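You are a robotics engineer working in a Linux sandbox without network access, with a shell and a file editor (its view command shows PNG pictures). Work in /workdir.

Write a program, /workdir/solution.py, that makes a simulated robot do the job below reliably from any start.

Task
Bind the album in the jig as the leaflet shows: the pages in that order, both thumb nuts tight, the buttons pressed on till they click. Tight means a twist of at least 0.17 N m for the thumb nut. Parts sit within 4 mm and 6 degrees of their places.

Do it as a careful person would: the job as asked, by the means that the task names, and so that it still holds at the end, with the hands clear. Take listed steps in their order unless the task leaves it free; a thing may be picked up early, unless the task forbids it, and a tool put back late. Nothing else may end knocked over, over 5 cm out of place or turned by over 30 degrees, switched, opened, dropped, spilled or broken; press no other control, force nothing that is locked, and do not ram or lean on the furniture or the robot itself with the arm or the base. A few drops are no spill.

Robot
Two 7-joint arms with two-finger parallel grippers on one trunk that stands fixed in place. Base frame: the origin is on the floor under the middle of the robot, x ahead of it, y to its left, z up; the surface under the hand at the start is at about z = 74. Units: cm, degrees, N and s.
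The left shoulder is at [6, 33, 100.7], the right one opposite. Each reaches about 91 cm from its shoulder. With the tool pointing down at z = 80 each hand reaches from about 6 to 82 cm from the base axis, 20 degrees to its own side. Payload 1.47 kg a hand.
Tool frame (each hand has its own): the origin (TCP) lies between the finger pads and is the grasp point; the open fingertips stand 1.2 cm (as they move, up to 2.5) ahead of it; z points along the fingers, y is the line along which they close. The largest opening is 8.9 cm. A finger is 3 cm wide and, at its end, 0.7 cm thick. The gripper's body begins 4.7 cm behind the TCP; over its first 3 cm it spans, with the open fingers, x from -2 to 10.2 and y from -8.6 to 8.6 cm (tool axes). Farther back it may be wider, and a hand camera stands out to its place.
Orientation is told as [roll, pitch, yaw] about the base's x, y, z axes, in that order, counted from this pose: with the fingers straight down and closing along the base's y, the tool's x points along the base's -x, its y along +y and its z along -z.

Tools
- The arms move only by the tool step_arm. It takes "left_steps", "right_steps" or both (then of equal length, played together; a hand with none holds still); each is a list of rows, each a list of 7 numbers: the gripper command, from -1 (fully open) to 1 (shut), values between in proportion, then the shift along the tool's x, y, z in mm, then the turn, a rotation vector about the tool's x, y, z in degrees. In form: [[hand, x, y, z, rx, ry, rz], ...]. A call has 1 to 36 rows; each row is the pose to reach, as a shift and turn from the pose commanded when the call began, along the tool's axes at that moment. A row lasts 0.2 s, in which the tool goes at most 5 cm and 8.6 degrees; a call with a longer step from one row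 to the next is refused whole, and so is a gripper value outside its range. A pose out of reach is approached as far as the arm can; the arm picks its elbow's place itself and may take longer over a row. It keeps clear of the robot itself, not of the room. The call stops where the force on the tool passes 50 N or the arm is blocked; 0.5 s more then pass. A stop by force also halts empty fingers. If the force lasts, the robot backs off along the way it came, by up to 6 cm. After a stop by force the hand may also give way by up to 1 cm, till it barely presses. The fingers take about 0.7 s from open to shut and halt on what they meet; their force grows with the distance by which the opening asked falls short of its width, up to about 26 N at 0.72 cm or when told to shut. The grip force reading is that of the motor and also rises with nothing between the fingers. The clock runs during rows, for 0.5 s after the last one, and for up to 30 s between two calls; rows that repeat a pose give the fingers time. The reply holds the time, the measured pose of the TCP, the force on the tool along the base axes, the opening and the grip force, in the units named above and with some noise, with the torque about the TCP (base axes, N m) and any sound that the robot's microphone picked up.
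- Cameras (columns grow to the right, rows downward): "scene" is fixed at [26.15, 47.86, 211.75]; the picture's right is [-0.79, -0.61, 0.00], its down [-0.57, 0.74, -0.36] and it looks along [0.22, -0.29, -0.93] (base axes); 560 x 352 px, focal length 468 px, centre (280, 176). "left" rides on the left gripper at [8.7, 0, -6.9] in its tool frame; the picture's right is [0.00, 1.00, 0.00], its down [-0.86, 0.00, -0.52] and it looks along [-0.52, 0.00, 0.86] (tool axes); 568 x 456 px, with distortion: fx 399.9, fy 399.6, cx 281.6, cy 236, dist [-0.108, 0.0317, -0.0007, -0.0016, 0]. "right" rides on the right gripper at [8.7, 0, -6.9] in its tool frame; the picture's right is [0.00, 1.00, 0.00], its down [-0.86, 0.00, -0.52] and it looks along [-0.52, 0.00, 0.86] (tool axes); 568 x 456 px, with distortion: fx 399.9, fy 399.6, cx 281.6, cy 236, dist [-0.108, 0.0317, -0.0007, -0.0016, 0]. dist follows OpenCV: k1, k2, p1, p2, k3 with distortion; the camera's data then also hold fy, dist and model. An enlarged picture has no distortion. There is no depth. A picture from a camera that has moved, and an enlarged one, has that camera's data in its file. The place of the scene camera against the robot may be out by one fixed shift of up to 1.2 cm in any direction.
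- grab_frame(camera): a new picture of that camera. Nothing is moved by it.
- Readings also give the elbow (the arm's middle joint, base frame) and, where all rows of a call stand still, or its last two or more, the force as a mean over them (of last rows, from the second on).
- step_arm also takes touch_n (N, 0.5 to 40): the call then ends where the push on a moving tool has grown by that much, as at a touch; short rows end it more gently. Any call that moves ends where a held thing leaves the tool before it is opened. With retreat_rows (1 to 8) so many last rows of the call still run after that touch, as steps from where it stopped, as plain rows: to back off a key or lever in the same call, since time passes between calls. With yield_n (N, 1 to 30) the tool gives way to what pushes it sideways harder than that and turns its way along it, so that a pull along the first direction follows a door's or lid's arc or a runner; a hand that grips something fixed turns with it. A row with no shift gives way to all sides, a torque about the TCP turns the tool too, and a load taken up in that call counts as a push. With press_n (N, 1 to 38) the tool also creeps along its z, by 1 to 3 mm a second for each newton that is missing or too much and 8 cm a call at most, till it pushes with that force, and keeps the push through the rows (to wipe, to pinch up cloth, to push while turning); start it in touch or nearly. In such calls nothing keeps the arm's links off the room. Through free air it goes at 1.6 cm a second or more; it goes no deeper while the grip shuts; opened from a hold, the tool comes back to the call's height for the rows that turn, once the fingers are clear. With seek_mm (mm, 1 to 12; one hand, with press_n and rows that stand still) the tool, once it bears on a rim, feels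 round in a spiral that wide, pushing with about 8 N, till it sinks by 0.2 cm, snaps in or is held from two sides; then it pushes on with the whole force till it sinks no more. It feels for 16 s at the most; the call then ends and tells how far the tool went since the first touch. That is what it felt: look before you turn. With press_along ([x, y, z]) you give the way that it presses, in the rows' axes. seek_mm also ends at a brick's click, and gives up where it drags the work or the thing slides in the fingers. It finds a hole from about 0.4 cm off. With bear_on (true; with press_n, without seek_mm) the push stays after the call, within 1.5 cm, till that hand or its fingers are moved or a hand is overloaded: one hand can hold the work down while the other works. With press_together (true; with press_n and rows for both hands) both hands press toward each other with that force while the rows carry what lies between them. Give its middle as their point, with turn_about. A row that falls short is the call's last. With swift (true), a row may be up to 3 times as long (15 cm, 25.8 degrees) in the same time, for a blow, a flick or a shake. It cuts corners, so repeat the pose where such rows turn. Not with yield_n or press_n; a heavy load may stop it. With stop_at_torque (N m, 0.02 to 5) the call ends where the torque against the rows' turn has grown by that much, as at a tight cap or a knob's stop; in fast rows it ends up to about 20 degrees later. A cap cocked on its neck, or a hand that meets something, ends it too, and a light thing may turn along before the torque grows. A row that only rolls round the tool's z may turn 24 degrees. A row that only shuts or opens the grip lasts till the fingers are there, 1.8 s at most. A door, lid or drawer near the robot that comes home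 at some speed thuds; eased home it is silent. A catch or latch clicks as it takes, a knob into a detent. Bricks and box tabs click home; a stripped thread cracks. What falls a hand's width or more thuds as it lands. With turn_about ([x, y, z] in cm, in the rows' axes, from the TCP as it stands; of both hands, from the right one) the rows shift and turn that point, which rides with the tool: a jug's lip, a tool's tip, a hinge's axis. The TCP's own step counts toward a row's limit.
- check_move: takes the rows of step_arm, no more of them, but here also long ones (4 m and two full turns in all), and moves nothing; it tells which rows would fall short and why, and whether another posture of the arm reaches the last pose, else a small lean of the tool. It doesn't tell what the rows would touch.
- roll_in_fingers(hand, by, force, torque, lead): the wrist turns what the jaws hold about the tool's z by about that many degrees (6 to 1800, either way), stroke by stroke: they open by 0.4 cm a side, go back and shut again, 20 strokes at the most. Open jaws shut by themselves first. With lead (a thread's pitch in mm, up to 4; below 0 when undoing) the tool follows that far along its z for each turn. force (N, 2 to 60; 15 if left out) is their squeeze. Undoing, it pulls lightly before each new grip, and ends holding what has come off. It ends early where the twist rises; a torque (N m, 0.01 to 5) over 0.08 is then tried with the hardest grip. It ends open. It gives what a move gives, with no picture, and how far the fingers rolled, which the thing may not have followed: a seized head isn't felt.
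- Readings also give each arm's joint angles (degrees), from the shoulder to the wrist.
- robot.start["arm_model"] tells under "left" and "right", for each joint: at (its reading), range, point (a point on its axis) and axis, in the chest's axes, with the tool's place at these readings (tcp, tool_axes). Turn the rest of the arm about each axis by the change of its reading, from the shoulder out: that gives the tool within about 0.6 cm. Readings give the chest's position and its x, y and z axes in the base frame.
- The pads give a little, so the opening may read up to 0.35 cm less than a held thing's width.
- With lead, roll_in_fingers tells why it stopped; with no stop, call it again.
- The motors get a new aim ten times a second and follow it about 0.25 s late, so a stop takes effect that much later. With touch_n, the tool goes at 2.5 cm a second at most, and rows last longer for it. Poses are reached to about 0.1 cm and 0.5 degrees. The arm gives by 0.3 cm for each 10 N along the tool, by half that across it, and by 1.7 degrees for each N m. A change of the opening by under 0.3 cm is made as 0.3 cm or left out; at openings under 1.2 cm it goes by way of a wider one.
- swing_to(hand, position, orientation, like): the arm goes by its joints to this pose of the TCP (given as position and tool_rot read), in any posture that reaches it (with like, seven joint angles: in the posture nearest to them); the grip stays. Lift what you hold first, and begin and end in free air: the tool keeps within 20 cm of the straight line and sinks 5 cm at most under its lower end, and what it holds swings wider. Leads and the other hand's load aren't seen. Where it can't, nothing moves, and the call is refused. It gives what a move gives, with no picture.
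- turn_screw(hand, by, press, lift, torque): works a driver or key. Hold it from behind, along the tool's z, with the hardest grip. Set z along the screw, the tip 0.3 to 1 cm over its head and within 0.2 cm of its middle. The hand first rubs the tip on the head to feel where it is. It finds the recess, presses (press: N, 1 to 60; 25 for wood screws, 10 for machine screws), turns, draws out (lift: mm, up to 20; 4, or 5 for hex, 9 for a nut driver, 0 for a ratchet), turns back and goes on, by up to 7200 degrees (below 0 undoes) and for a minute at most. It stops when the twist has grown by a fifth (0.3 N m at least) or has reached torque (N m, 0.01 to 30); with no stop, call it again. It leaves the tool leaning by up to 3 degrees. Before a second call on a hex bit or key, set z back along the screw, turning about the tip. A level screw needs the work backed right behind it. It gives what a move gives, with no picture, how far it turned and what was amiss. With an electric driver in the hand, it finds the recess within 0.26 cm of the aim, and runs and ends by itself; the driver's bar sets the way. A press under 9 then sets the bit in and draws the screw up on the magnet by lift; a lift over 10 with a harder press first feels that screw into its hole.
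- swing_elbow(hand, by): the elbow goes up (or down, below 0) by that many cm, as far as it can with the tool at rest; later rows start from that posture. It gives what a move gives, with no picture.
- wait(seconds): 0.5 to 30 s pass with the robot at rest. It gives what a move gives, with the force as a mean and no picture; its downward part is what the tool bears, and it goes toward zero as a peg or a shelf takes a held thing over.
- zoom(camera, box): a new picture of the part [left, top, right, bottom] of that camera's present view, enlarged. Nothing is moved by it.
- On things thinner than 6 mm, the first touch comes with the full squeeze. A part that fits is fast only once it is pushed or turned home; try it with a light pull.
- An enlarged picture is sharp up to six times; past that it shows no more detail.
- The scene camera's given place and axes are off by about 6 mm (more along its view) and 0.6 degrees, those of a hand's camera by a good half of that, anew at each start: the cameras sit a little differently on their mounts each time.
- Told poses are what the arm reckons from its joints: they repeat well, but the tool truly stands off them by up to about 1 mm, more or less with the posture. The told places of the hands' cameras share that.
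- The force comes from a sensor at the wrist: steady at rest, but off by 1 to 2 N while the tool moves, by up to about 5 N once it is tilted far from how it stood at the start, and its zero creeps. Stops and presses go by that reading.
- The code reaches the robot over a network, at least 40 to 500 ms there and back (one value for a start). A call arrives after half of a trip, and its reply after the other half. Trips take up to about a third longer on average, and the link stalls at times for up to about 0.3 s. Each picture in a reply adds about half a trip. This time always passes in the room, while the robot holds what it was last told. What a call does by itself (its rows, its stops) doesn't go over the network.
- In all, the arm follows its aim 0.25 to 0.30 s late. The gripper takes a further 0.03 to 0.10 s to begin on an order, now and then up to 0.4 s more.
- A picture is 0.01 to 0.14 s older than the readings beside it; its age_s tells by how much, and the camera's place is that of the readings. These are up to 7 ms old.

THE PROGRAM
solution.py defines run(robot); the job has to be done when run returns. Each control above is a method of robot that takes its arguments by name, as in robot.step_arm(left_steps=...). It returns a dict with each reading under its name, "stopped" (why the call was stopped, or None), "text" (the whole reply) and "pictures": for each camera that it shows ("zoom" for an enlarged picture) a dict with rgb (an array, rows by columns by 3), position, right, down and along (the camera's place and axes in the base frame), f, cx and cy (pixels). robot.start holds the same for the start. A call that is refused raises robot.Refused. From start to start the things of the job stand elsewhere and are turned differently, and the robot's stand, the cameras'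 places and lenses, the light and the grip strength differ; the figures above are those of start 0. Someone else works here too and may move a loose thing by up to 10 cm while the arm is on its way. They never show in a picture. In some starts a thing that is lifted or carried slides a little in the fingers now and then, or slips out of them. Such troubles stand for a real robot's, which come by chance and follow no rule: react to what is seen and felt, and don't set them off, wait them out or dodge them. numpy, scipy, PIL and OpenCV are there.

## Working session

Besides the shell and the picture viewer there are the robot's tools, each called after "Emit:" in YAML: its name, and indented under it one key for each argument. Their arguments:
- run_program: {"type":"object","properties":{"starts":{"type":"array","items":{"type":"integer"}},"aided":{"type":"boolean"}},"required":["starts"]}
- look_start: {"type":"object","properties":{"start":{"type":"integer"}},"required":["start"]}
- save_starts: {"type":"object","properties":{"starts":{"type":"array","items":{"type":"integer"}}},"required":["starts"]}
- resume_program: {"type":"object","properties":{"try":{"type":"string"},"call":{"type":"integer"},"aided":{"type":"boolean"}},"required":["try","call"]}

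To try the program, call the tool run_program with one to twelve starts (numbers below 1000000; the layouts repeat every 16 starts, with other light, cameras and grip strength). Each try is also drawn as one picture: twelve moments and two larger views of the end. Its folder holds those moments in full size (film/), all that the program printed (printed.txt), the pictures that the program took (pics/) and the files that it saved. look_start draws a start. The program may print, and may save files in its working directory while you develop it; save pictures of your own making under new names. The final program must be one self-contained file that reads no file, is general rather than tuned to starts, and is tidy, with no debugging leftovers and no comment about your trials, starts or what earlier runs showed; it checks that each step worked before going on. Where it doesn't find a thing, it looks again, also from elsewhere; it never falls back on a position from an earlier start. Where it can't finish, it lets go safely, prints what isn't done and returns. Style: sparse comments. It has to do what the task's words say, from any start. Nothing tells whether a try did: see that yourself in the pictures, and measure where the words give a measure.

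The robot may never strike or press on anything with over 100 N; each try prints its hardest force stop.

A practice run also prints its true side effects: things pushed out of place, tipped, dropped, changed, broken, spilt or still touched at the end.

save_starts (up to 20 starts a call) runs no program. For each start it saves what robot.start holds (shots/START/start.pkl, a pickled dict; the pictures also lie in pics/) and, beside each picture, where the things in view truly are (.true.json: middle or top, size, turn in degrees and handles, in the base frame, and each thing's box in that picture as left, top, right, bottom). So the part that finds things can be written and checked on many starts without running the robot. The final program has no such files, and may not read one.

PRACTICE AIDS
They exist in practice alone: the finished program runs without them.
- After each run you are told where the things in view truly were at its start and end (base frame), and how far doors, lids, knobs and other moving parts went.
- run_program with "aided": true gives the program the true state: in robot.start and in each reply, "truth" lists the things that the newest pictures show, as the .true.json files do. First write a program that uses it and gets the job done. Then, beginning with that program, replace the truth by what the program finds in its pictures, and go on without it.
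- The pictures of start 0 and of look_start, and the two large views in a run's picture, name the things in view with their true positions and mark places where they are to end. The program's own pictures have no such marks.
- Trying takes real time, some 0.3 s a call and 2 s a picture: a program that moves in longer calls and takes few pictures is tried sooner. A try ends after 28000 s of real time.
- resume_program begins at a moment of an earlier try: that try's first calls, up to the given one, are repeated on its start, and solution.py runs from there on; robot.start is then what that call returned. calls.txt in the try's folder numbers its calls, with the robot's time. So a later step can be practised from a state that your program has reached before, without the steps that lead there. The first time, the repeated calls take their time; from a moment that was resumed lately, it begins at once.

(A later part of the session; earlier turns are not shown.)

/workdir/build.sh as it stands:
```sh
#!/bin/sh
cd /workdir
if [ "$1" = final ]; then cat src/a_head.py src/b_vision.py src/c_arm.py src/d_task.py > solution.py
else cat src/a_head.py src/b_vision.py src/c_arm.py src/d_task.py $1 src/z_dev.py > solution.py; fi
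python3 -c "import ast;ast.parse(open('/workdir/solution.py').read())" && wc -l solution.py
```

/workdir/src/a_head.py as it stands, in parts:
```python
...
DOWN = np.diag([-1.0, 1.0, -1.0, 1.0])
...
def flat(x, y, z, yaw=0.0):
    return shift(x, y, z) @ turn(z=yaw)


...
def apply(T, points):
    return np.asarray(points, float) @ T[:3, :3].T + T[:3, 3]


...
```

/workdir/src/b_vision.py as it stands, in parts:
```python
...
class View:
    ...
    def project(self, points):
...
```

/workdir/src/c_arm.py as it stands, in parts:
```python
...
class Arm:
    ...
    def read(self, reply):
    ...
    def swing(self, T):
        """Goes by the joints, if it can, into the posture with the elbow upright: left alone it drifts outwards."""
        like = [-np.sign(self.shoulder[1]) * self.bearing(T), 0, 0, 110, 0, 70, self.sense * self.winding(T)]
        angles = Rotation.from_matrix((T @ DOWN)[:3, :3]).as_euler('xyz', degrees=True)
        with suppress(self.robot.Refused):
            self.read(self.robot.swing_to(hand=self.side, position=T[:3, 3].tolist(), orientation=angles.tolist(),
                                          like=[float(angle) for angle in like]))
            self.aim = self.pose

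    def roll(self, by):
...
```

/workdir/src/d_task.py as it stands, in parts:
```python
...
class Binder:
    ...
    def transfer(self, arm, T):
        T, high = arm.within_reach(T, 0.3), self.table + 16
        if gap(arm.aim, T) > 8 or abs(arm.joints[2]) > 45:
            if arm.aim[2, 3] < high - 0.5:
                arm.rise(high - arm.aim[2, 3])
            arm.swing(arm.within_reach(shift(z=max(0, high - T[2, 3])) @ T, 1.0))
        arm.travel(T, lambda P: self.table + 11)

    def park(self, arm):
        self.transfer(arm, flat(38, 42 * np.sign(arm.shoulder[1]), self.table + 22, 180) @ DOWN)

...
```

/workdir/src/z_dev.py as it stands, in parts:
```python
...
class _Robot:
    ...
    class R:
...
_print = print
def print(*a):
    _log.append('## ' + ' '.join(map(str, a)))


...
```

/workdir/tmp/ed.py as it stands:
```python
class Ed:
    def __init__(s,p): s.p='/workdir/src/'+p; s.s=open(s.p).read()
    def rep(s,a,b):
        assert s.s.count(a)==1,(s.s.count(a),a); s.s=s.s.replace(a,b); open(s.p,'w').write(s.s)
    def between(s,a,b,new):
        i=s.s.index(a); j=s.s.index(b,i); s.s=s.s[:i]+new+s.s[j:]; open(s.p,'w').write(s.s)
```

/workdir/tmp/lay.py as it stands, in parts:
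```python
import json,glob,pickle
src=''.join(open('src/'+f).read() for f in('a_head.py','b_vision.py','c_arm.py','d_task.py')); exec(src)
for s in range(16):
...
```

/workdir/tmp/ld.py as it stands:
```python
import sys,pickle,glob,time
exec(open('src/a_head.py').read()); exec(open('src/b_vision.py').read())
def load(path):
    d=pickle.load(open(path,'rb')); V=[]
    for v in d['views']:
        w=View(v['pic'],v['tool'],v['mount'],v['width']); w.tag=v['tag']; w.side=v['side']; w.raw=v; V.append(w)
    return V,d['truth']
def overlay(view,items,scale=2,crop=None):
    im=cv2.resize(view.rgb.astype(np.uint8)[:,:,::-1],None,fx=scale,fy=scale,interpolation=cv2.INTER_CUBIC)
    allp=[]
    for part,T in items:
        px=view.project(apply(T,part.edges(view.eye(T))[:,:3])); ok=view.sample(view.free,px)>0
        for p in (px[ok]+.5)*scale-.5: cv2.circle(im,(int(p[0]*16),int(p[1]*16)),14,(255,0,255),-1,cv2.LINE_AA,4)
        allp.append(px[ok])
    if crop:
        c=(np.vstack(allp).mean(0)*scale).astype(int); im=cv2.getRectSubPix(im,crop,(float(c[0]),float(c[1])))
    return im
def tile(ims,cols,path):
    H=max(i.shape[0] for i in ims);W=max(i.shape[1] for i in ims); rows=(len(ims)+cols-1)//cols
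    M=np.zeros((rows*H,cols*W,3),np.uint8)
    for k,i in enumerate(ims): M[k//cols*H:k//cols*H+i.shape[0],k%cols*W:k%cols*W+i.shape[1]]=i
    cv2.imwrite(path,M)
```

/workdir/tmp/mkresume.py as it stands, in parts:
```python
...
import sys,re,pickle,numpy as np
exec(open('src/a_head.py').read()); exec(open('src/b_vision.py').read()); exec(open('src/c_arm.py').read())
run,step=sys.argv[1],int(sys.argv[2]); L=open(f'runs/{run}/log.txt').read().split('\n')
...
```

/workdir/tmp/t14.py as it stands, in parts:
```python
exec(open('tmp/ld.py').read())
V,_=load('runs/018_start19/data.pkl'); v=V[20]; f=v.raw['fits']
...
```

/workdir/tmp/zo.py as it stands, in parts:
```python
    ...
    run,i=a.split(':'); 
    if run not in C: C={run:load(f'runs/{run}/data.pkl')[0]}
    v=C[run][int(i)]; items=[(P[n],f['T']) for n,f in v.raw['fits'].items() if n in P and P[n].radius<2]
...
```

View /workdir/runs/019_start45/film.png

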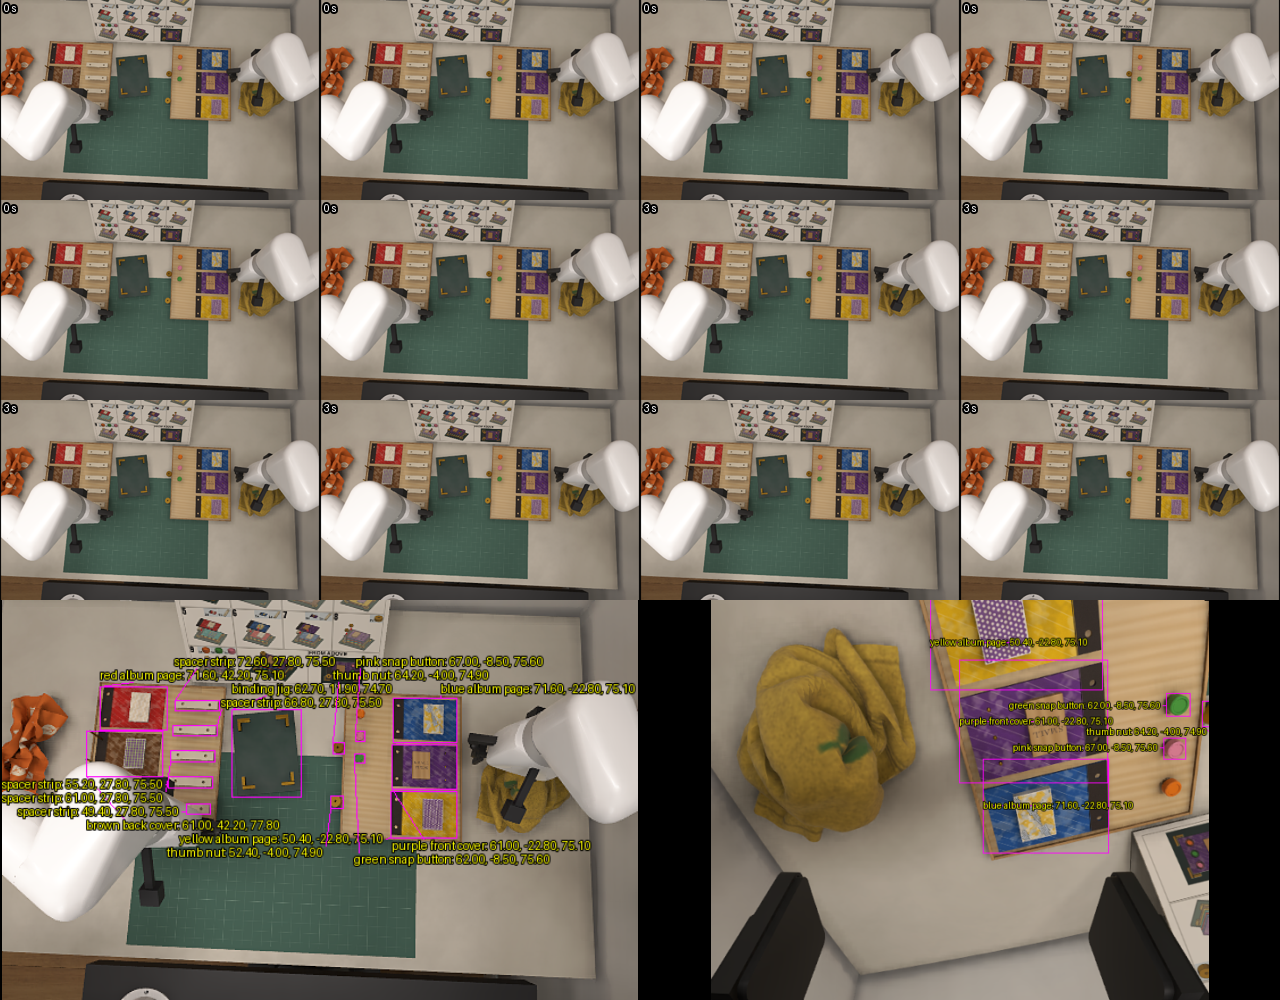

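```bash
cd /workdir && python3 - <<'E'
import pickle,numpy as np
st=pickle.load(open('shots/45/start.pkl','rb'))
print(*[ (st[a+'_position'],[round(j) for j in st[a+'_joint angles']],st[a+'_elbow']) for a in('left','right')],st['chest position'])
print(st['text'])
E
python3 - <<'E'
import cv2,numpy as np,glob
ims=[]
for s in range(16):
    f=glob.glob(f'/workdir/shots/{s}/pics/000_scene.png')[0]; im=cv2.imread(f); im=cv2.resize(im,(420,264),interpolation=cv2.INTER_AREA); cv2.putText(im,str(s),(5,20),0,.7,(0,255,255),2); ims.append(im)
cv2.imwrite('/workdir/tmp/a.png',np.vstack([np.hstack(ims[i:i+4]) for i in range(0,16,4)]))
E
```

```text
([41.68, 20.12, 108.04], [73, -28, -41, 117, -18, 85, -143], [6.31, 43.6, 128.49]) ([56.92, -29.37, 100.64], [114, -41, -87, 100, -41, 84, -147], [18.7, -48.2, 122.9]) [0.0, -0.0, 100.69]
time_s: 0.0
left_position: [41.68, 20.12, 108.04]
left_tool_rot: [0.0, 0.0, 0.0]
left_ft_force: [0.0, 0.0, 0.0]
left_torque: [0.0, 0.0, 0.0]
left_width: 8.88
left_finger_force: 0.1
left_joint angles: [72.7, -27.5, -41.0, 117.0, -17.7, 84.7, -143.3]
left_elbow: [6.31, 43.6, 128.49]
right_position: [56.92, -29.37, 100.64]
right_tool_rot: [0.0, 0.0, 0.0]
right_ft_force: [0.0, 0.0, 0.0]
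right_torque: [0.0, 0.0, 0.0]
right_width: 8.88
right_finger_force: 0.0
right_joint angles: [114.5, -41.1, -87.4, 99.9, -41.3, 84.2, -147.0]
right_elbow: [18.7, -48.2, 122.9]
chest position: [0.0, -0.0, 100.69]
chest axes: [[1.0, 0.0, 0.0], [0.0, 1.0, 0.0], [0.0, 0.0, 1.0]]
```

View /workdir/tmp/a.png

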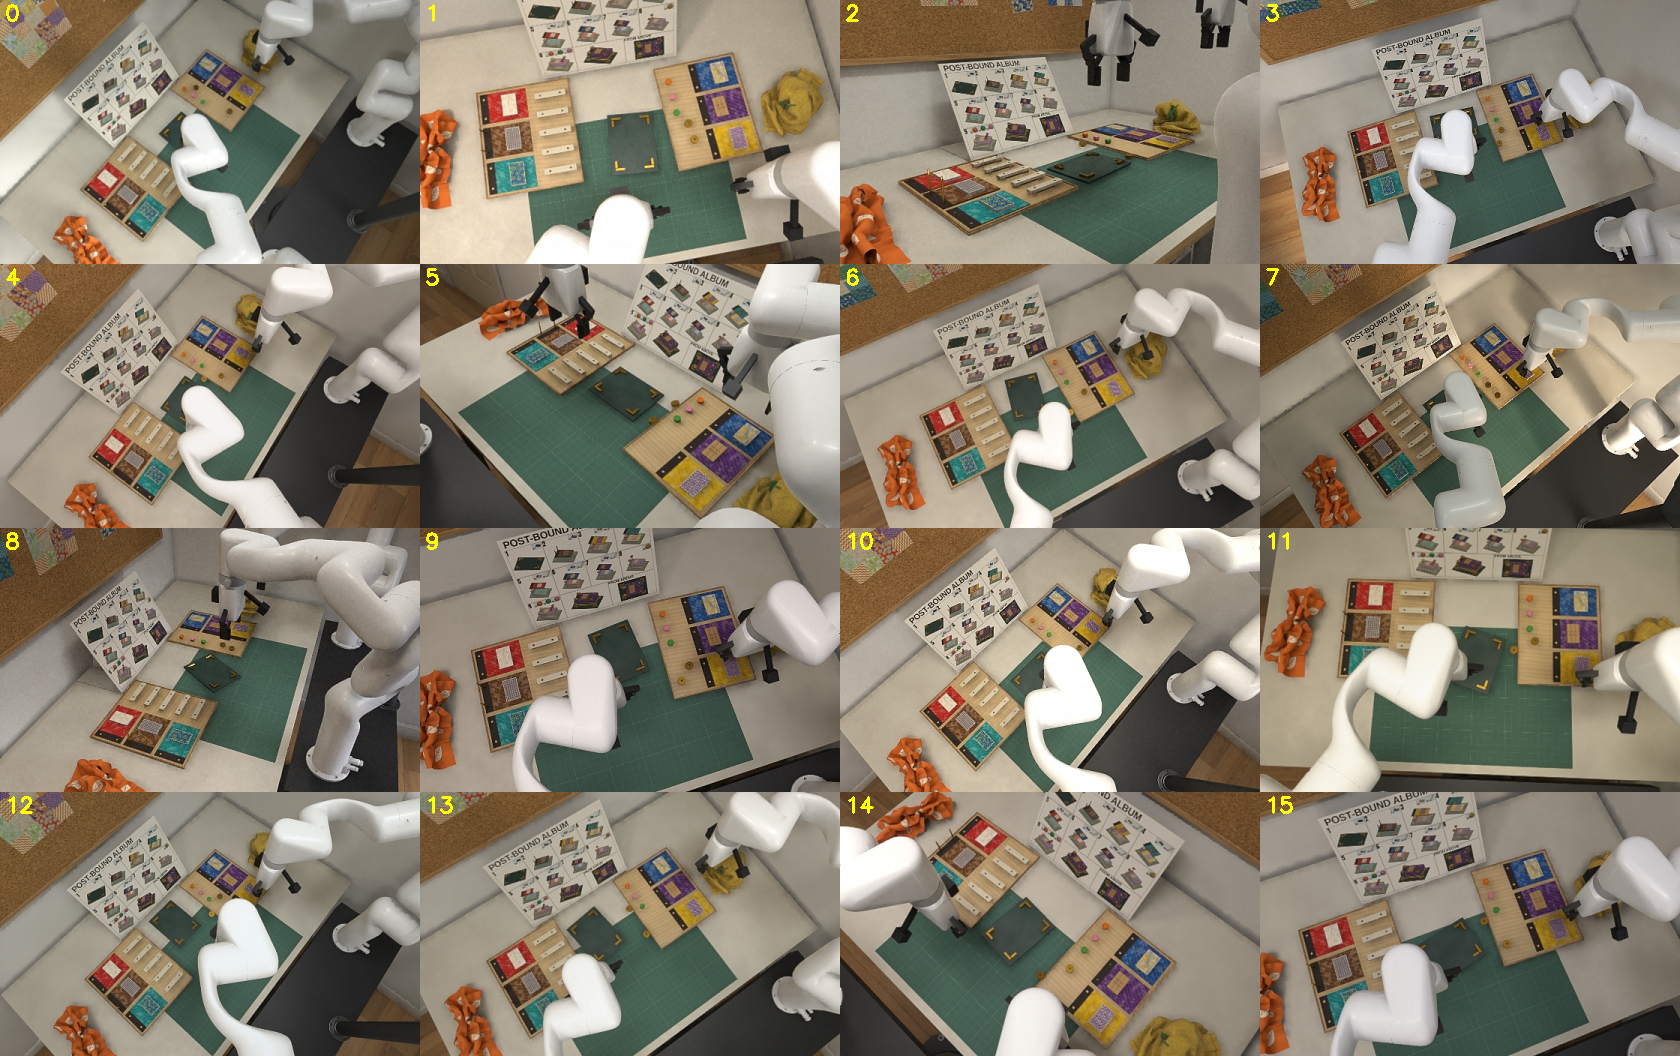

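```bash
cd /workdir && cat > tmp/wall.py <<'E'
import pickle,numpy as np,cv2
ims=[]
for s in [0,1,3,6,7,10,12,13,45,15]:
    st=pickle.load(open(f'shots/{s}/start.pkl','rb')); p=st['pictures']['scene']
    xs=np.arange(100,10,-0.3); ys=np.arange(-10,-80,-0.3)
    X,Y=np.meshgrid(xs,ys,indexing='ij'); P=np.stack([X,Y,np.full_like(X,74)],-1)-p['position']
    z=P@np.array(p['along']); u=P@np.array(p['right'])/z*p['f']+p['cx']; v=P@np.array(p['down'])/z*p['f']+p['cy']
    im=cv2.remap(np.array(p['rgb'],np.uint8)[:,:,::-1],u.astype('f4'),v.astype('f4'),cv2.INTER_CUBIC)
    for y in(-40,-50,-60,-70):
        c=int((-10-y)/0.3); im[::6,c]=(0,0,255)
    cv2.putText(im,str(s),(5,20),0,.7,(0,255,255),2); ims.append(im)
cv2.imwrite('tmp/a.png',np.vstack([np.hstack(ims[:5]),np.hstack(ims[5:])]))
E
python3 tmp/wall.py
cat > tmp/elb.py <<'E'
import pickle,numpy as np,re,sys,glob
from scipy.spatial.transform import Rotation as R
st=pickle.load(open('shots/45/start.pkl','rb'))
def fk(side,J):
    m=st['arm_model'][side]; P=np.array(m['point']+[m['tcp']],float); A=np.array(m['axis'],float)
    for i in range(7):
        r=R.from_rotvec(np.radians(J[i]-m['at'][i])*A[i]/np.linalg.norm(A[i])); P[i+1:]=r.apply(P[i+1:]-P[i])+P[i]
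        if i<6: A[i+1:]=r.apply(A[i+1:])
    return P+st['chest position']
if __name__=='__main__':
  for run in sorted(glob.glob('runs/01[89]_*')):
    try: L=open(run+'/log.txt').read().split('\n')
    except: continue
    out={'l':[], 'r':[]}
    for l in L:
        m=re.match(r'(\d+) t=\S+ (\w+) (\w) .* J=(\[.*?\])',l)
        if m:
            P=fk({'l':'left','r':'right'}[m.group(3)],eval(m.group(4))); out[m.group(3)].append((abs(P[3,1]),int(m.group(1)),eval(m.group(4))[:3],round(P[-1,0]),round(P[-1,1])))
    print(run[5:],*[(k,round(max(v)[0],1),max(v)[1:]) for k,v in out.items() if v])
E
python3 tmp/elb.py
```

```text
018_start19 ('l', np.float64(36.0), (49, [-8, 32, -2], 61, 43)) ('r', np.float64(33.1), (382, [-5, -27, -10], 38, -42))
018_start20 ('l', np.float64(36.3), (174, [-7, 51, -1], 71, 41)) ('r', np.float64(33.3), (271, [-4, -27, -10], 38, -42))
018_start22 ('l', np.float64(36.3), (51, [-16, 37, 31], 63, 23)) ('r', np.float64(33.1), (398, [-5, -27, -10], 38, -42))
018_start27 ('l', np.float64(40.0), (296, [-43, 29, 72], 47, 13)) ('r', np.float64(33.1), (355, [-5, -27, -10], 38, -42))
018_start31 ('l', np.float64(37.5), (500, [42, -23, -1], 31, 12)) ('r', np.float64(33.3), (267, [-4, -27, -10], 38, -42))
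019_start32 ('l', np.float64(38.8), (45, [-32, 17, 17], 56, 47)) ('r', np.float64(33.1), (35, [-5, -27, -10], 38, -42))
019_start33 ('l', np.float64(35.1), (37, [-14, 14, 9], 56, 38)) ('r', np.float64(33.1), (99, [-5, -27, -9], 38, -42))
019_start34 ('l', np.float64(36.5), (272, [-12, 24, 0], 69, 45)) ('r', np.float64(34.7), (103, [-8, 22, 6], 55, -35))
019_start37 ('l', np.float64(34.8), (177, [-4, 44, -1], 72, 38)) ('r', np.float64(33.3), (350, [-4, -27, -10], 38, -42))
019_start39 ('l', np.float64(36.3), (167, [-7, 50, -2], 71, 43)) ('r', np.float64(33.1), (311, [-5, -27, -10], 38, -42))
019_start40 ('l', np.float64(36.3), (218, [-7, 48, -2], 72, 43)) ('r', np.float64(33.1), (115, [-5, -27, -10], 38, -42))
019_start41 ('l', np.float64(43.2), (37, [-31, 50, 37], 72, 43)) ('r', np.float64(33.1), (26, [-5, -27, -10], 38, -42))
019_start42 ('l', np.float64(34.1), (49, [-3, 31, -1], 61, 37)) ('r', np.float64(33.1), (132, [-5, -27, -10], 38, -42))
019_start45 ('r', np.float64(49.1), (1, [106, -40, -82], 56, -31))
019_start46 ('l', np.float64(35.5), (38, [-20, 12, 15], 54, 38)) ('r', np.float64(33.2), (27, [-5, -26, -10], 38, -42))
```

View /workdir/tmp/a.png

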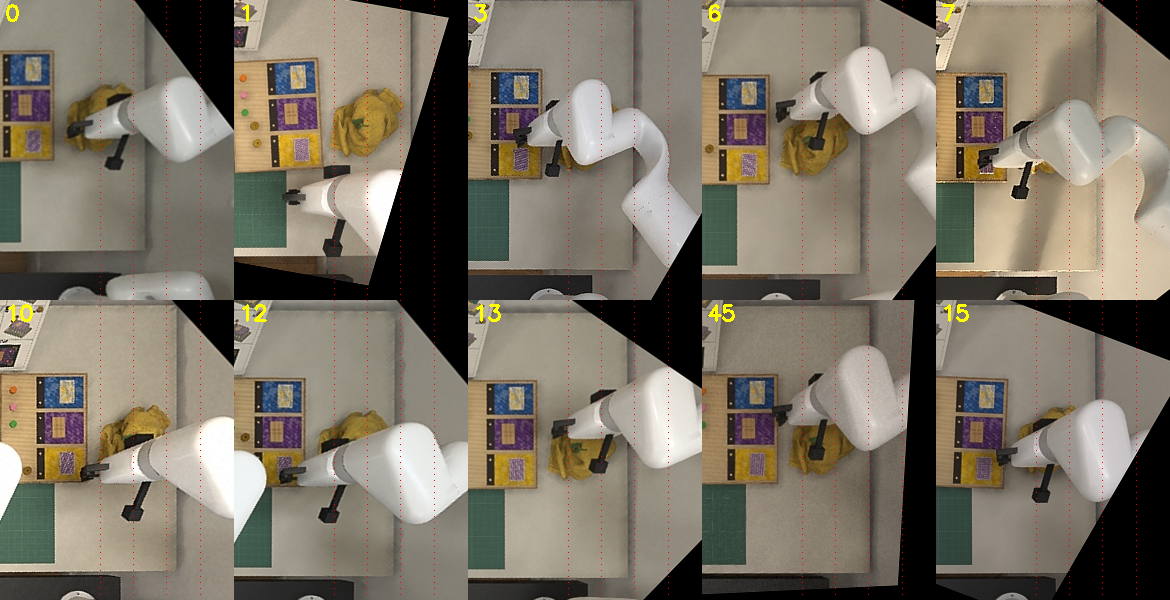

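```bash
cd /workdir && cat > tmp/t20.py <<'E'


def run(robot):
    b = Binder(robot)
    for arm in b.arms:
        _print(arm.side, 'start', np.round(arm.joints).tolist(), robot.start[arm.side + '_elbow'])
        r = arm.read(robot.swing_elbow(hand=arm.side, by=15))
        _print(' elbow', np.round(arm.joints).tolist(), r[arm.side + '_elbow'], r[arm.side + '_position'], ' | '.join(l for l in r['text'].split('\n') if not l.startswith(('left', 'right', 'chest'))))
        arm.aim = arm.pose
        b.transfer(arm, flat(38, 36 * np.sign(arm.shoulder[1]), b.table + 22, 180) @ DOWN)
        _print(' park', np.round(arm.joints).tolist(), [l for l in _log if 'leant' in l])
E
./build.sh tmp/t20.py
```

```text
1317 solution.py
```

Emit:
run_program:
  starts: [45,0,5,10,2,13]
  aided: true

```text
start 45: the program ran to its end; ended at 14 s after 6 calls; force stops 0; side effects: none; picture: runs/021_start45/film.png
truly, at the start (base frame, cm): binding jig middle [62.7, 11.9, 74.7], turned -172.0 degrees; brown back cover middle [61.0, 42.2, 77.8], turned -90.0 degrees; spacer strip middle [49.4, 27.8, 75.5], turned 0.0 degrees; yellow album page middle [50.4, -22.8, 75.1], turned -90.0 degrees; spacer strip middle [55.2, 27.8, 75.5], turned 0.0 degrees; teal album page middle [50.4, 42.2, 75.1], turned -90.0 degrees; spacer strip middle [61.0, 27.8, 75.5], turned 0.0 degrees; red album page middle [71.6, 42.2, 75.1], turned -90.0 degrees; spacer strip middle [66.8, 27.8, 75.5], turned 0.0 degrees; blue album page middle [71.6, -22.8, 75.1], turned -90.0 degrees; spacer strip middle [72.6, 27.8, 75.5], turned 0.0 degrees; purple front cover middle [61.0, -22.8, 75.1], turned -90.0 degrees; thumb nut middle [64.2, -4.0, 74.9], turned -68.0 degrees;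 thumb nut middle [52.4, -4.0, 74.9], turned -140.0 degrees; pink snap button middle [67.0, -8.5, 75.6], turned 90.0 degrees; green snap button middle [62.0, -8.5, 75.6], turned 90.0 degrees
truly, at the end (base frame, cm): binding jig middle [62.7, 11.9, 74.7], turned -172.0 degrees; brown back cover middle [61.0, 42.2, 77.8], turned -90.0 degrees; spacer strip middle [49.4, 27.8, 75.5], turned 0.0 degrees; yellow album page middle [50.4, -22.8, 75.1], turned -90.0 degrees; spacer strip middle [55.2, 27.8, 75.5], turned 0.0 degrees; teal album page middle [50.4, 42.2, 75.1], turned -90.0 degrees; spacer strip middle [61.0, 27.8, 75.5], turned 0.0 degrees; red album page middle [71.6, 42.2, 75.1], turned -90.0 degrees; spacer strip middle [66.8, 27.8, 75.5], turned 0.0 degrees; blue album page middle [71.6, -22.8, 75.1], turned -90.0 degrees; spacer strip middle [72.6, 27.8, 75.5], turned 0.0 degrees; purple front cover middle [61.0, -22.8, 75.1], turned -90.0 degrees; thumb nut middle [64.2, -4.0, 74.9], turned -68.0 degrees; thumb nut middle [52.4, -4.0, 74.9], turned -140.0 degrees; pink snap button middle [67.0, -8.5, 75.6], turned 90.0 degrees; green snap button middle [62.0, -8.5, 75.6], turned 90.0 degrees
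left start [73.0, -28.0, -41.0, 117.0, -18.0, 85.0, -143.0] [6.31, 43.6, 128.49]
 elbow [33.0, -20.0, -11.0, 118.0, -4.0, 82.0, -157.0] [2.41, 36.51, 130.02] [41.67, 20.09, 108.0] time_s: 1.6
 park [23.0, -32.0, -25.0, 144.0, -14.0, 66.0, 7.0] []
right start [114.0, -41.0, -87.0, 100.0, -41.0, 84.0, -147.0] [18.7, -48.2, 122.9]
 elbow [123.0, -15.0, -112.0, 102.0, -15.0, 72.0, -165.0] [15.3, -38.5, 128.42] [56.91, -29.41, 100.6] time_s: 8.6
 park [23.0, -32.0, -25.0, 145.0, -14.0, 66.0, 8.0] []
calls 6 real 17 s | sim 14.3

start 0: the program ran to its end; ended at 14 s after 6 calls; force stops 0; side effects: none; picture: runs/021_start0/film.png
truly, at the start (base frame, cm): binding jig middle [63.3, 12.7, 74.7], turned -4.0 degrees; brown back cover middle [66.0, 47.2, 77.8], turned -90.0 degrees; spacer strip middle [54.4, 32.8, 75.5], turned 0.0 degrees; yellow album page middle [55.4, -17.8, 75.1], turned -90.0 degrees; spacer strip middle [60.2, 32.8, 75.5], turned 0.0 degrees; teal album page middle [55.4, 47.2, 75.1], turned -90.0 degrees; spacer strip middle [66.0, 32.8, 75.5], turned 0.0 degrees; red album page middle [76.6, 47.2, 75.1], turned -90.0 degrees; spacer strip middle [71.8, 32.8, 75.5], turned 0.0 degrees; blue album page middle [76.6, -17.8, 75.1], turned -90.0 degrees; spacer strip middle [77.6, 32.8, 75.5], turned 0.0 degrees; purple front cover middle [66.0, -17.8, 75.1], turned -90.0 degrees; thumb nut middle [55.3, -6.9, 75.2], turned -176.0 degrees; thumb nut middle [73.5, -7.2, 75.2], turned 88.0 degrees; pink snap button middle [72.0, -3.5, 75.6], turned 90.0 degrees; green snap button middle [67.0, -3.5, 75.6], turned 90.0 degrees
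truly, at the end (base frame, cm): binding jig middle [63.3, 12.7, 74.7], turned -4.0 degrees; brown back cover middle [66.0, 47.2, 77.8], turned -90.0 degrees; spacer strip middle [54.4, 32.8, 75.5], turned 0.0 degrees; yellow album page middle [55.4, -17.8, 75.1], turned -90.0 degrees; spacer strip middle [60.2, 32.8, 75.5], turned 0.0 degrees; teal album page middle [55.4, 47.2, 75.1], turned -90.0 degrees; spacer strip middle [66.0, 32.8, 75.5], turned 0.0 degrees; red album page middle [76.6, 47.2, 75.1], turned -90.0 degrees; spacer strip middle [71.8, 32.8, 75.5], turned 0.0 degrees; blue album page middle [76.6, -17.8, 75.1], turned -90.0 degrees; spacer strip middle [77.6, 32.8, 75.5], turned 0.0 degrees; purple front cover middle [66.0, -17.8, 75.1], turned -90.0 degrees; thumb nut middle [55.3, -6.9, 75.2], turned -176.0 degrees; thumb nut middle [73.5, -7.2, 75.2], turned 88.0 degrees; pink snap button middle [72.0, -3.5, 75.6], turned 90.0 degrees; green snap button middle [67.0, -3.5, 75.6], turned 90.0 degrees
left start [93.0, -27.0, -68.0, 118.0, -26.0, 74.0, -145.0] [11.5, 44.09, 127.8]
 elbow [54.0, -10.0, -37.0, 119.0, -6.0, 69.0, -161.0] [7.99, 35.69, 130.29] [48.34, 22.72, 100.43] time_s: 1.6
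 park [23.0, -32.0, -25.0, 145.0, -14.0, 66.0, 7.0] []
right start [-70.0, 23.0, 93.0, 112.0, -25.0, 71.0, -148.0] [14.89, -41.8, 127.71]
 elbow [-70.0, 11.0, 88.0, 113.0, -12.0, 67.0, -158.0] [12.9, -36.78, 129.4] [52.51, -22.18, 98.57] time_s: 8.4
 park [23.0, -32.0, -25.0, 145.0, -14.0, 66.0, 7.0] []
calls 6 real 16 s | sim 14.0

start 5: the program ran to its end; ended at 15 s after 6 calls; force stops 0; side effects: none; picture: runs/021_start5/film.png
truly, at the start (base frame, cm): binding jig middle [59.0, 3.5, 74.7], turned -90.0 degrees; brown back cover middle [61.0, 37.2, 77.8], turned -90.0 degrees; spacer strip middle [49.4, 22.8, 75.5], turned 0.0 degrees; yellow album page middle [48.2, -28.1, 75.1], turned -93.0 degrees; spacer strip middle [55.2, 22.8, 75.5], turned 0.0 degrees; teal album page middle [50.4, 37.2, 75.1], turned -90.0 degrees; spacer strip middle [61.0, 22.8, 75.5], turned 0.0 degrees; red album page middle [71.6, 37.2, 75.1], turned -90.0 degrees; spacer strip middle [66.8, 22.8, 75.5], turned 0.0 degrees; blue album page middle [69.4, -29.4, 75.1], turned -93.0 degrees; spacer strip middle [72.6, 22.8, 75.5], turned 0.0 degrees; purple front cover middle [58.8, -28.7, 75.1], turned -93.0 degrees; thumb nut middle [65.0, -10.4, 74.9], turned 148.0 degrees; thumb nut middle [55.9, -9.8, 74.9], turned -81.0 degrees; pink snap button middle [65.6, -14.8, 75.6], turned 87.0 degrees; green snap button middle [60.6, -14.5, 75.6], turned 87.0 degrees
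truly, at the end (base frame, cm): binding jig middle [59.0, 3.5, 74.7], turned -90.0 degrees; brown back cover middle [61.0, 37.2, 77.8], turned -90.0 degrees; spacer strip middle [49.4, 22.8, 75.5], turned 0.0 degrees; yellow album page middle [48.2, -28.1, 75.1], turned -93.0 degrees; spacer strip middle [55.2, 22.8, 75.5], turned 0.0 degrees; teal album page middle [50.4, 37.2, 75.1], turned -90.0 degrees; spacer strip middle [61.0, 22.8, 75.5], turned 0.0 degrees; red album page middle [71.6, 37.2, 75.1], turned -90.0 degrees; spacer strip middle [66.8, 22.8, 75.5], turned 0.0 degrees; blue album page middle [69.4, -29.4, 75.1], turned -93.0 degrees; spacer strip middle [72.6, 22.8, 75.5], turned 0.0 degrees; purple front cover middle [58.8, -28.7, 75.1], turned -93.0 degrees; thumb nut middle [65.0, -10.4, 74.9], turned 148.0 degrees; thumb nut middle [55.9, -9.8, 74.9], turned -81.0 degrees; pink snap button middle [65.6, -14.8, 75.6], turned 87.0 degrees; green snap button middle [60.6, -14.5, 75.6], turned 87.0 degrees
left start [28.0, -2.0, 4.0, 107.0, 0.0, 75.0, -148.0] [9.41, 30.8, 130.2]
 elbow [28.0, -2.0, 4.0, 107.0, 0.0, 75.0, -148.0] [9.41, 30.8, 130.2] [45.56, 8.0, 104.32] time_s: 1.1
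 park [22.0, -32.0, -24.0, 145.0, -14.0, 66.0, 7.0] []
right start [114.0, -44.0, -88.0, 98.0, -44.0, 86.0, -148.0] [19.11, -49.32, 121.89]
 elbow [130.0, -14.0, -123.0, 101.0, -12.0, 72.0, -170.0] [15.8, -37.8, 128.4] [57.92, -31.87, 100.25] time_s: 8.5
 park [23.0, -32.0, -25.0, 145.0, -14.0, 65.0, 7.0] []
calls 6 real 17 s | sim 14.7

start 10: the program ran to its end; ended at 14 s after 6 calls; force stops 0; side effects: none; picture: runs/021_start10/film.png
truly, at the start (base frame, cm): binding jig middle [52.9, 3.3, 74.7], turned 89.0 degrees; brown back cover middle [61.0, 37.2, 77.8], turned -90.0 degrees; spacer strip middle [49.4, 22.8, 75.5], turned 0.0 degrees; yellow album page middle [50.4, -27.8, 75.1], turned -90.0 degrees; spacer strip middle [55.2, 22.8, 75.5], turned 0.0 degrees; teal album page middle [50.4, 37.2, 75.1], turned -90.0 degrees; spacer strip middle [61.0, 22.8, 75.5], turned 0.0 degrees; red album page middle [71.6, 37.2, 75.1], turned -90.0 degrees; spacer strip middle [66.8, 22.8, 75.5], turned 0.0 degrees; blue album page middle [71.6, -27.8, 75.1], turned -90.0 degrees; spacer strip middle [72.6, 22.8, 75.5], turned 0.0 degrees; purple front cover middle [61.0, -27.8, 75.1], turned -90.0 degrees; thumb nut middle [48.2, -17.7, 75.2], turned -11.0 degrees; thumb nut middle [48.0, -9.1, 74.9], turned -111.0 degrees; pink snap button middle [67.0, -13.5, 75.6], turned 90.0 degrees; green snap button middle [62.0, -13.5, 75.6], turned 90.0 degrees
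truly, at the end (base frame, cm): binding jig middle [52.9, 3.3, 74.7], turned 89.0 degrees; brown back cover middle [61.0, 37.2, 77.8], turned -90.0 degrees; spacer strip middle [49.4, 22.8, 75.5], turned 0.0 degrees; yellow album page middle [50.4, -27.8, 75.1], turned -90.0 degrees; spacer strip middle [55.2, 22.8, 75.5], turned 0.0 degrees; teal album page middle [50.4, 37.2, 75.1], turned -90.0 degrees; spacer strip middle [61.0, 22.8, 75.5], turned 0.0 degrees; red album page middle [71.6, 37.2, 75.1], turned -90.0 degrees; spacer strip middle [66.8, 22.8, 75.5], turned 0.0 degrees; blue album page middle [71.6, -27.8, 75.1], turned -90.0 degrees; spacer strip middle [72.6, 22.8, 75.5], turned 0.0 degrees; purple front cover middle [61.0, -27.8, 75.1], turned -90.0 degrees; thumb nut middle [48.2, -17.7, 75.2], turned -11.0 degrees; thumb nut middle [48.0, -9.1, 74.9], turned -111.0 degrees; pink snap button middle [67.0, -13.5, 75.6], turned 90.0 degrees; green snap button middle [62.0, -13.5, 75.6], turned 90.0 degrees
left start [43.0, -15.0, -5.0, 117.0, -1.0, 78.0, -142.0] [4.3, 35.21, 130.3]
 elbow [43.0, -15.0, -5.0, 117.0, -1.0, 78.0, -142.0] [4.3, 35.21, 130.3] [38.11, 9.06, 106.28] time_s: 1.1
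 park [23.0, -32.0, -25.0, 145.0, -14.0, 65.0, 7.0] []
right start [90.0, -47.0, -56.0, 125.0, -37.0, 87.0, -133.0] [10.42, -52.5, 122.8]
 elbow [49.0, -24.0, -31.0, 127.0, -12.0, 74.0, -156.0] [2.9, -40.59, 129.29] [42.53, -24.84, 102.57] time_s: 8.3
 park [23.0, -32.0, -25.0, 145.0, -14.0, 66.0, 7.0] []
calls 6 real 17 s | sim 14.1

start 2: the program ran to its end; ended at 15 s after 6 calls; force stops 0; side effects: none; picture: runs/021_start2/film.png
truly, at the start (base frame, cm): binding jig middle [57.2, -0.8, 74.7], turned -87.0 degrees; brown back cover middle [66.0, 32.2, 77.8], turned -90.0 degrees; spacer strip middle [54.4, 17.8, 75.5], turned 0.0 degrees; yellow album page middle [54.4, -34.1, 75.1], turned -92.0 degrees; spacer strip middle [60.2, 17.8, 75.5], turned 0.0 degrees; teal album page middle [55.4, 32.2, 75.1], turned -90.0 degrees; spacer strip middle [66.0, 17.8, 75.5], turned 0.0 degrees; red album page middle [76.6, 32.2, 75.1], turned -90.0 degrees; spacer strip middle [71.8, 17.8, 75.5], turned 0.0 degrees; blue album page middle [75.6, -34.8, 75.1], turned -92.0 degrees; spacer strip middle [77.6, 17.8, 75.5], turned 0.0 degrees; purple front cover middle [65.0, -34.4, 75.1], turned -92.0 degrees; thumb nut middle [54.2, -14.2, 74.6], turned -144.0 degrees; thumb nut middle [71.6, -13.8, 74.6], turned 178.0 degrees; pink snap button middle [71.5, -20.3, 75.6], turned 88.0 degrees; green snap button middle [66.5, -20.2, 75.6], turned 88.0 degrees
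truly, at the end (base frame, cm): binding jig middle [57.2, -0.8, 74.7], turned -87.0 degrees; brown back cover middle [66.0, 32.2, 77.8], turned -90.0 degrees; spacer strip middle [54.4, 17.8, 75.5], turned 0.0 degrees; yellow album page middle [54.4, -34.1, 75.1], turned -92.0 degrees; spacer strip middle [60.2, 17.8, 75.5], turned 0.0 degrees; teal album page middle [55.4, 32.2, 75.1], turned -90.0 degrees; spacer strip middle [66.0, 17.8, 75.5], turned 0.0 degrees; red album page middle [76.6, 32.2, 75.1], turned -90.0 degrees; spacer strip middle [71.8, 17.8, 75.5], turned 0.0 degrees; blue album page middle [75.6, -34.8, 75.1], turned -92.0 degrees; spacer strip middle [77.6, 17.8, 75.5], turned 0.0 degrees; purple front cover middle [65.0, -34.4, 75.1], turned -92.0 degrees; thumb nut middle [54.2, -14.2, 74.6], turned -144.0 degrees; thumb nut middle [71.6, -13.8, 74.6], turned 178.0 degrees; pink snap button middle [71.5, -20.3, 75.6], turned 88.0 degrees; green snap button middle [66.5, -20.2, 75.6], turned 88.0 degrees
left start [29.0, 0.0, 5.0, 112.0, 0.0, 68.0, -146.0] [10.5, 29.99, 129.99]
 elbow [29.0, 0.0, 5.0, 112.0, 0.0, 68.0, -146.0] [10.5, 29.99, 129.99] [45.75, 6.76, 99.4] time_s: 1.0
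 park [23.0, -32.0, -25.0, 145.0, -14.0, 65.0, 7.0] []
right start [-65.0, -40.0, 46.0, 124.0, 28.0, 86.0, 152.0] [2.7, -16.79, 125.41]
 elbow [-30.0, -27.0, 23.0, 126.0, 10.0, 79.0, 169.0] [-0.6, -26.81, 129.02] [41.52, -33.54, 105.5] time_s: 7.9
 park [3.0, -29.0, -8.0, 145.0, -4.0, 64.0, -1.0] []
calls 6 real 17 s | sim 14.5

start 13: the program ran to its end; ended at 13 s after 6 calls; force stops 0; side effects: none; picture: runs/021_start13/film.png
truly, at the start (base frame, cm): binding jig middle [62.7, 11.9, 74.7], turned -172.0 degrees; brown back cover middle [61.0, 42.2, 77.8], turned -90.0 degrees; spacer strip middle [49.4, 27.8, 75.5], turned 0.0 degrees; yellow album page middle [50.4, -22.8, 75.1], turned -90.0 degrees; spacer strip middle [55.2, 27.8, 75.5], turned 0.0 degrees; teal album page middle [50.4, 42.2, 75.1], turned -90.0 degrees; spacer strip middle [61.0, 27.8, 75.5], turned 0.0 degrees; red album page middle [71.6, 42.2, 75.1], turned -90.0 degrees; spacer strip middle [66.8, 27.8, 75.5], turned 0.0 degrees; blue album page middle [71.6, -22.8, 75.1], turned -90.0 degrees; spacer strip middle [72.6, 27.8, 75.5], turned 0.0 degrees; purple front cover middle [61.0, -22.8, 75.1], turned -90.0 degrees; thumb nut middle [64.2, -4.0, 74.9], turned -68.0 degrees; thumb nut middle [52.4, -3.9, 74.9], turned -140.0 degrees; pink snap button middle [67.0, -8.5, 75.6], turned 90.0 degrees; green snap button middle [62.0, -8.5, 75.6], turned 90.0 degrees
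truly, at the end (base frame, cm): binding jig middle [62.7, 11.9, 74.7], turned -172.0 degrees; brown back cover middle [61.0, 42.2, 77.8], turned -90.0 degrees; spacer strip middle [49.4, 27.8, 75.5], turned 0.0 degrees; yellow album page middle [50.4, -22.8, 75.1], turned -90.0 degrees; spacer strip middle [55.2, 27.8, 75.5], turned 0.0 degrees; teal album page middle [50.4, 42.2, 75.1], turned -90.0 degrees; spacer strip middle [61.0, 27.8, 75.5], turned 0.0 degrees; red album page middle [71.6, 42.2, 75.1], turned -90.0 degrees; spacer strip middle [66.8, 27.8, 75.5], turned 0.0 degrees; blue album page middle [71.6, -22.8, 75.1], turned -90.0 degrees; spacer strip middle [72.6, 27.8, 75.5], turned 0.0 degrees; purple front cover middle [61.0, -22.8, 75.1], turned -90.0 degrees; thumb nut middle [64.2, -4.0, 74.9], turned -68.0 degrees; thumb nut middle [52.4, -3.9, 74.9], turned -140.0 degrees; pink snap button middle [67.0, -8.5, 75.6], turned 90.0 degrees; green snap button middle [62.0, -8.5, 75.6], turned 90.0 degrees
left start [35.0, -12.0, -14.0, 124.0, -3.0, 67.0, -158.0] [5.91, 34.69, 130.4]
 elbow [35.0, -12.0, -14.0, 124.0, -3.0, 67.0, -158.0] [5.91, 34.69, 130.4] [45.24, 19.41, 99.59] time_s: 0.9
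 park [22.0, -32.0, -24.0, 145.0, -14.0, 66.0, 7.0] []
right start [-70.0, 27.0, 86.0, 105.0, -28.0, 75.0, -156.0] [15.6, -43.79, 126.68]
 elbow [-55.0, 9.0, 62.0, 106.0, -9.0, 70.0, -170.0] [13.89, -36.21, 129.2] [55.83, -29.7, 99.81] time_s: 7.5
 park [22.0, -32.0, -25.0, 145.0, -14.0, 65.0, 7.0] []
calls 6 real 16 s | sim 13.0
```

```bash
cd /workdir && python3 - <<'E'
exec(open('/workdir/tmp/ed.py').read()); d=Ed('c_arm.py')
d.rep("""        with suppress(self.robot.Refused):
            self.read(self.robot.swing_to(""","""        with suppress(self.robot.Refused):
            if abs(self.reply[self.side + '_elbow'][1] - self.shoulder[1]) > 7:
                self.read(self.robot.swing_elbow(hand=self.side, by=15))
        with suppress(self.robot.Refused):
            self.read(self.robot.swing_to(""")
d.rep("""like=[float(angle) for angle in like]))
            self.aim = self.pose""","""like=[float(angle) for angle in like]))
        self.aim = self.pose""")
d=Ed('d_task.py'); d.rep("flat(38, 42 * np.sign","flat(40, 38 * np.sign")
E
python3 tmp/an.py 019_start34 019_start37 | cut -c1-170 | awk 'NR<70'
```

```text
== 019_start34
  87 1,spacer sink 4.73 to -.20 [.01,.01]
  105 2,yellow stop stopped in row 12 (right hand): the held thing left the tool
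  105 2,yellow !! Slipped  in play:613 (fit_part) 
  139 3,spacer sink 4.90 to 4.15 [.03,.01]
  163 4,teal sink 3.14 to -.20 [.08,.02]
  183 5,spacer sink 4.01 to 3.20 [.02,.01]
  189 5,spacer sink 2.83 to -.20 [.04,-.05]
  228 7,spacer sink 1.89 to -.20 [.01,-.04]
  288 9,spacer sink 2.09 to 1.30 [.04,.03]
  293 9,spacer sink 2.03 to 1.30 [-.0,-.0]
  299 9,spacer sink .96 to -.20 [.0,-.05]
  329 11,thumb recognise (v82,thumb,None,(.10,<71.07 -14.20 74.48 y.2 t14.5>))
  329 11,thumb !! Amiss  in approach:941 (take) 
  333 11,thumb recognise (v84,thumb,None,(.17,<71.22 -13.98 74.75 y-.8 t21.0>))
  333 11,thumb !! Amiss  in approach:941 (take) 
  337 11,thumb recognise (v86,thumb,None,(.88,<71.54 -13.78 73.97 y-.0 t.0>))
  337 11,thumb !! Amiss  in approach:941 (take) 
  341 11,thumb recognise (v88,thumb,None,(.90,<71.56 -13.80 73.97 y-.0 t.0>))
  341 11,thumb !! Amiss  in approach:941 (take) 
  345 11,thumb recognise (v90,thumb,None,(.89,<71.54 -13.79 73.97 y-.0 t.0>))
  345 11,thumb !! Amiss  in approach:941 (take) 
  349 11,thumb recognise (v92,thumb,None,(.48,<71.54 -13.80 74.57 y.0 t.0>))
  349 11,thumb !! Amiss  in approach:941 (take) 
  353 11,thumb recognise (v94,thumb,None,(.16,<71.22 -13.98 74.48 y-1.4 t24.1>))
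  353 11,thumb !! Amiss  in approach:941 (take) 
  357 11,thumb recognise (v96,thumb,None,(.89,<71.55 -13.80 73.97 y-.0 t.0>))
  357 11,thumb !! Amiss  in approach:941 (take) 
  361 11,thumb recognise (v98,thumb,None,(.89,<71.54 -13.80 73.97 y-.0 t.0>))
  361 11,thumb !! Amiss  in approach:941 (take) 
  365 11,thumb recognise (v100,thumb,None,(.19,<71.62 -13.73 74.62 y1.3 t29.5>))
  365 11,thumb !! Amiss  in approach:941 (take) 
  365 11,thumb !! Stuck the thumb nut could not be fitted in install:1150 (install) 
  lowest {'sheet': 0.83, 'jig': 0.95, 'spacer': 0.82, 'posts': 0.65}
== 019_start37
  53 0,brown fit v12 brown q=.80 d=[.03,.0,-.18,.28,-2.66,-.17]
  76 1,spacer fit v17 spacer q=.83 d=[-.18,.05,.3,-.23,1.06,-.08]
  76 1,spacer check [.18,-.05,.3,.22,-1.06,-.08]
  88 2,yellow stop stopped in row 12 (right hand): the held thing left the tool
  88 2,yellow !! Slipped  in play:613 (fit_part) 
  139 4,teal stop stopped in row 6 (left hand): the held thing left the tool; 
  139 4,teal !! Slipped  in play:613 (fit_part) 
  207 7,spacer sink 3.13 to 2.25 [.05,-.0]
  262 9,spacer sink .98 to -.20 [.05,.04]
  293 11,thumb recognise (v72,thumb,None,(.60,<65.06 -10.51 74.02 y3.5 t.0>))
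  293 11,thumb !! Amiss  in approach:941 (take) 
  299 11,thumb recognise (v75,thumb,None,(.61,<64.94 -10.47 74.02 y1.2 t.0>))
  299 11,thumb !! Amiss  in approach:941 (take) 
  305 11,thumb recognise (v78,thumb,None,(.16,<64.81 -9.87 74.68 y-2.9 t29.9>))
  305 11,thumb !! Amiss  in approach:941 (take) 
  311 11,thumb recognise (v81,thumb,None,(.58,<64.80 -10.38 74.02 y1.0 t.0>))
  311 11,thumb !! Amiss  in approach:941 (take) 
  317 11,thumb recognise (v84,thumb,None,(.61,<65.01 -10.48 74.02 y-1.4 t.0>))
  317 11,thumb !! Amiss  in approach:941 (take) 
  323 11,thumb recognise (v87,thumb,None,(.63,<64.92 -10.44 74.02 y1.1 t.0>))
  323 11,thumb !! Amiss  in approach:941 (take) 
  329 11,thumb recognise (v90,thumb,None,(.61,<64.92 -10.48 74.02 y1.1 t.0>))
  329 11,thumb !! Amiss  in approach:941 (take) 
  335 11,thumb recognise (v93,thumb,None,(.61,<65.01 -10.51 74.02 y-1.4 t.0>))
  335 11,thumb !! Amiss  in approach:941 (take) 
  341 11,thumb recognise (v96,thumb,None,(.61,<65.01 -10.48 74.02 y-1.4 t.0>))
  341 11,thumb !! Amiss  in approach:941 (take) 
  347 11,thumb recognise (v99,thumb,None,(.61,<65.02 -10.48 74.02 y-1.3 t.0>))
  347 11,thumb !! Amiss  in approach:941 (take) 
  347 11,thumb !! Stuck the thumb nut could not be fitted in install:1150 (install) 
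  lowest {'sheet': 0.72, 'jig': 0.88, 'spacer': 0.82, 'posts': 0.67}
```

```bash
cd /workdir && cat > tmp/zc.py <<'E'
# zc.py cols size run:idx:x:y ... raw crop round a table point
exec(open('tmp/ld.py').read())
ims=[]; C={}; W=int(sys.argv[2])
for a in sys.argv[3:]:
    run,i,x,y=a.split(':')
    if run not in C: C={run:load(f'runs/{run}/data.pkl')[0]}
    v=C[run][int(i)]; c=v.project(np.array([float(x),float(y),75.0])); s=300/W
    im=overlay(v,[],s); im=cv2.getRectSubPix(im,(300,300),tuple(map(float,c*s))); cv2.putText(im,run[4:]+' '+i,(2,12),0,.4,(0,255,255)); ims.append(im)
tile(ims,int(sys.argv[1]),'tmp/a.png')
E
python3 tmp/zc.py 4 130 019_start34:{82,83,86,92}:71.55:-13.8 019_start37:{71,72,73,75}:65:-10.4
```

```text
(no output)
```

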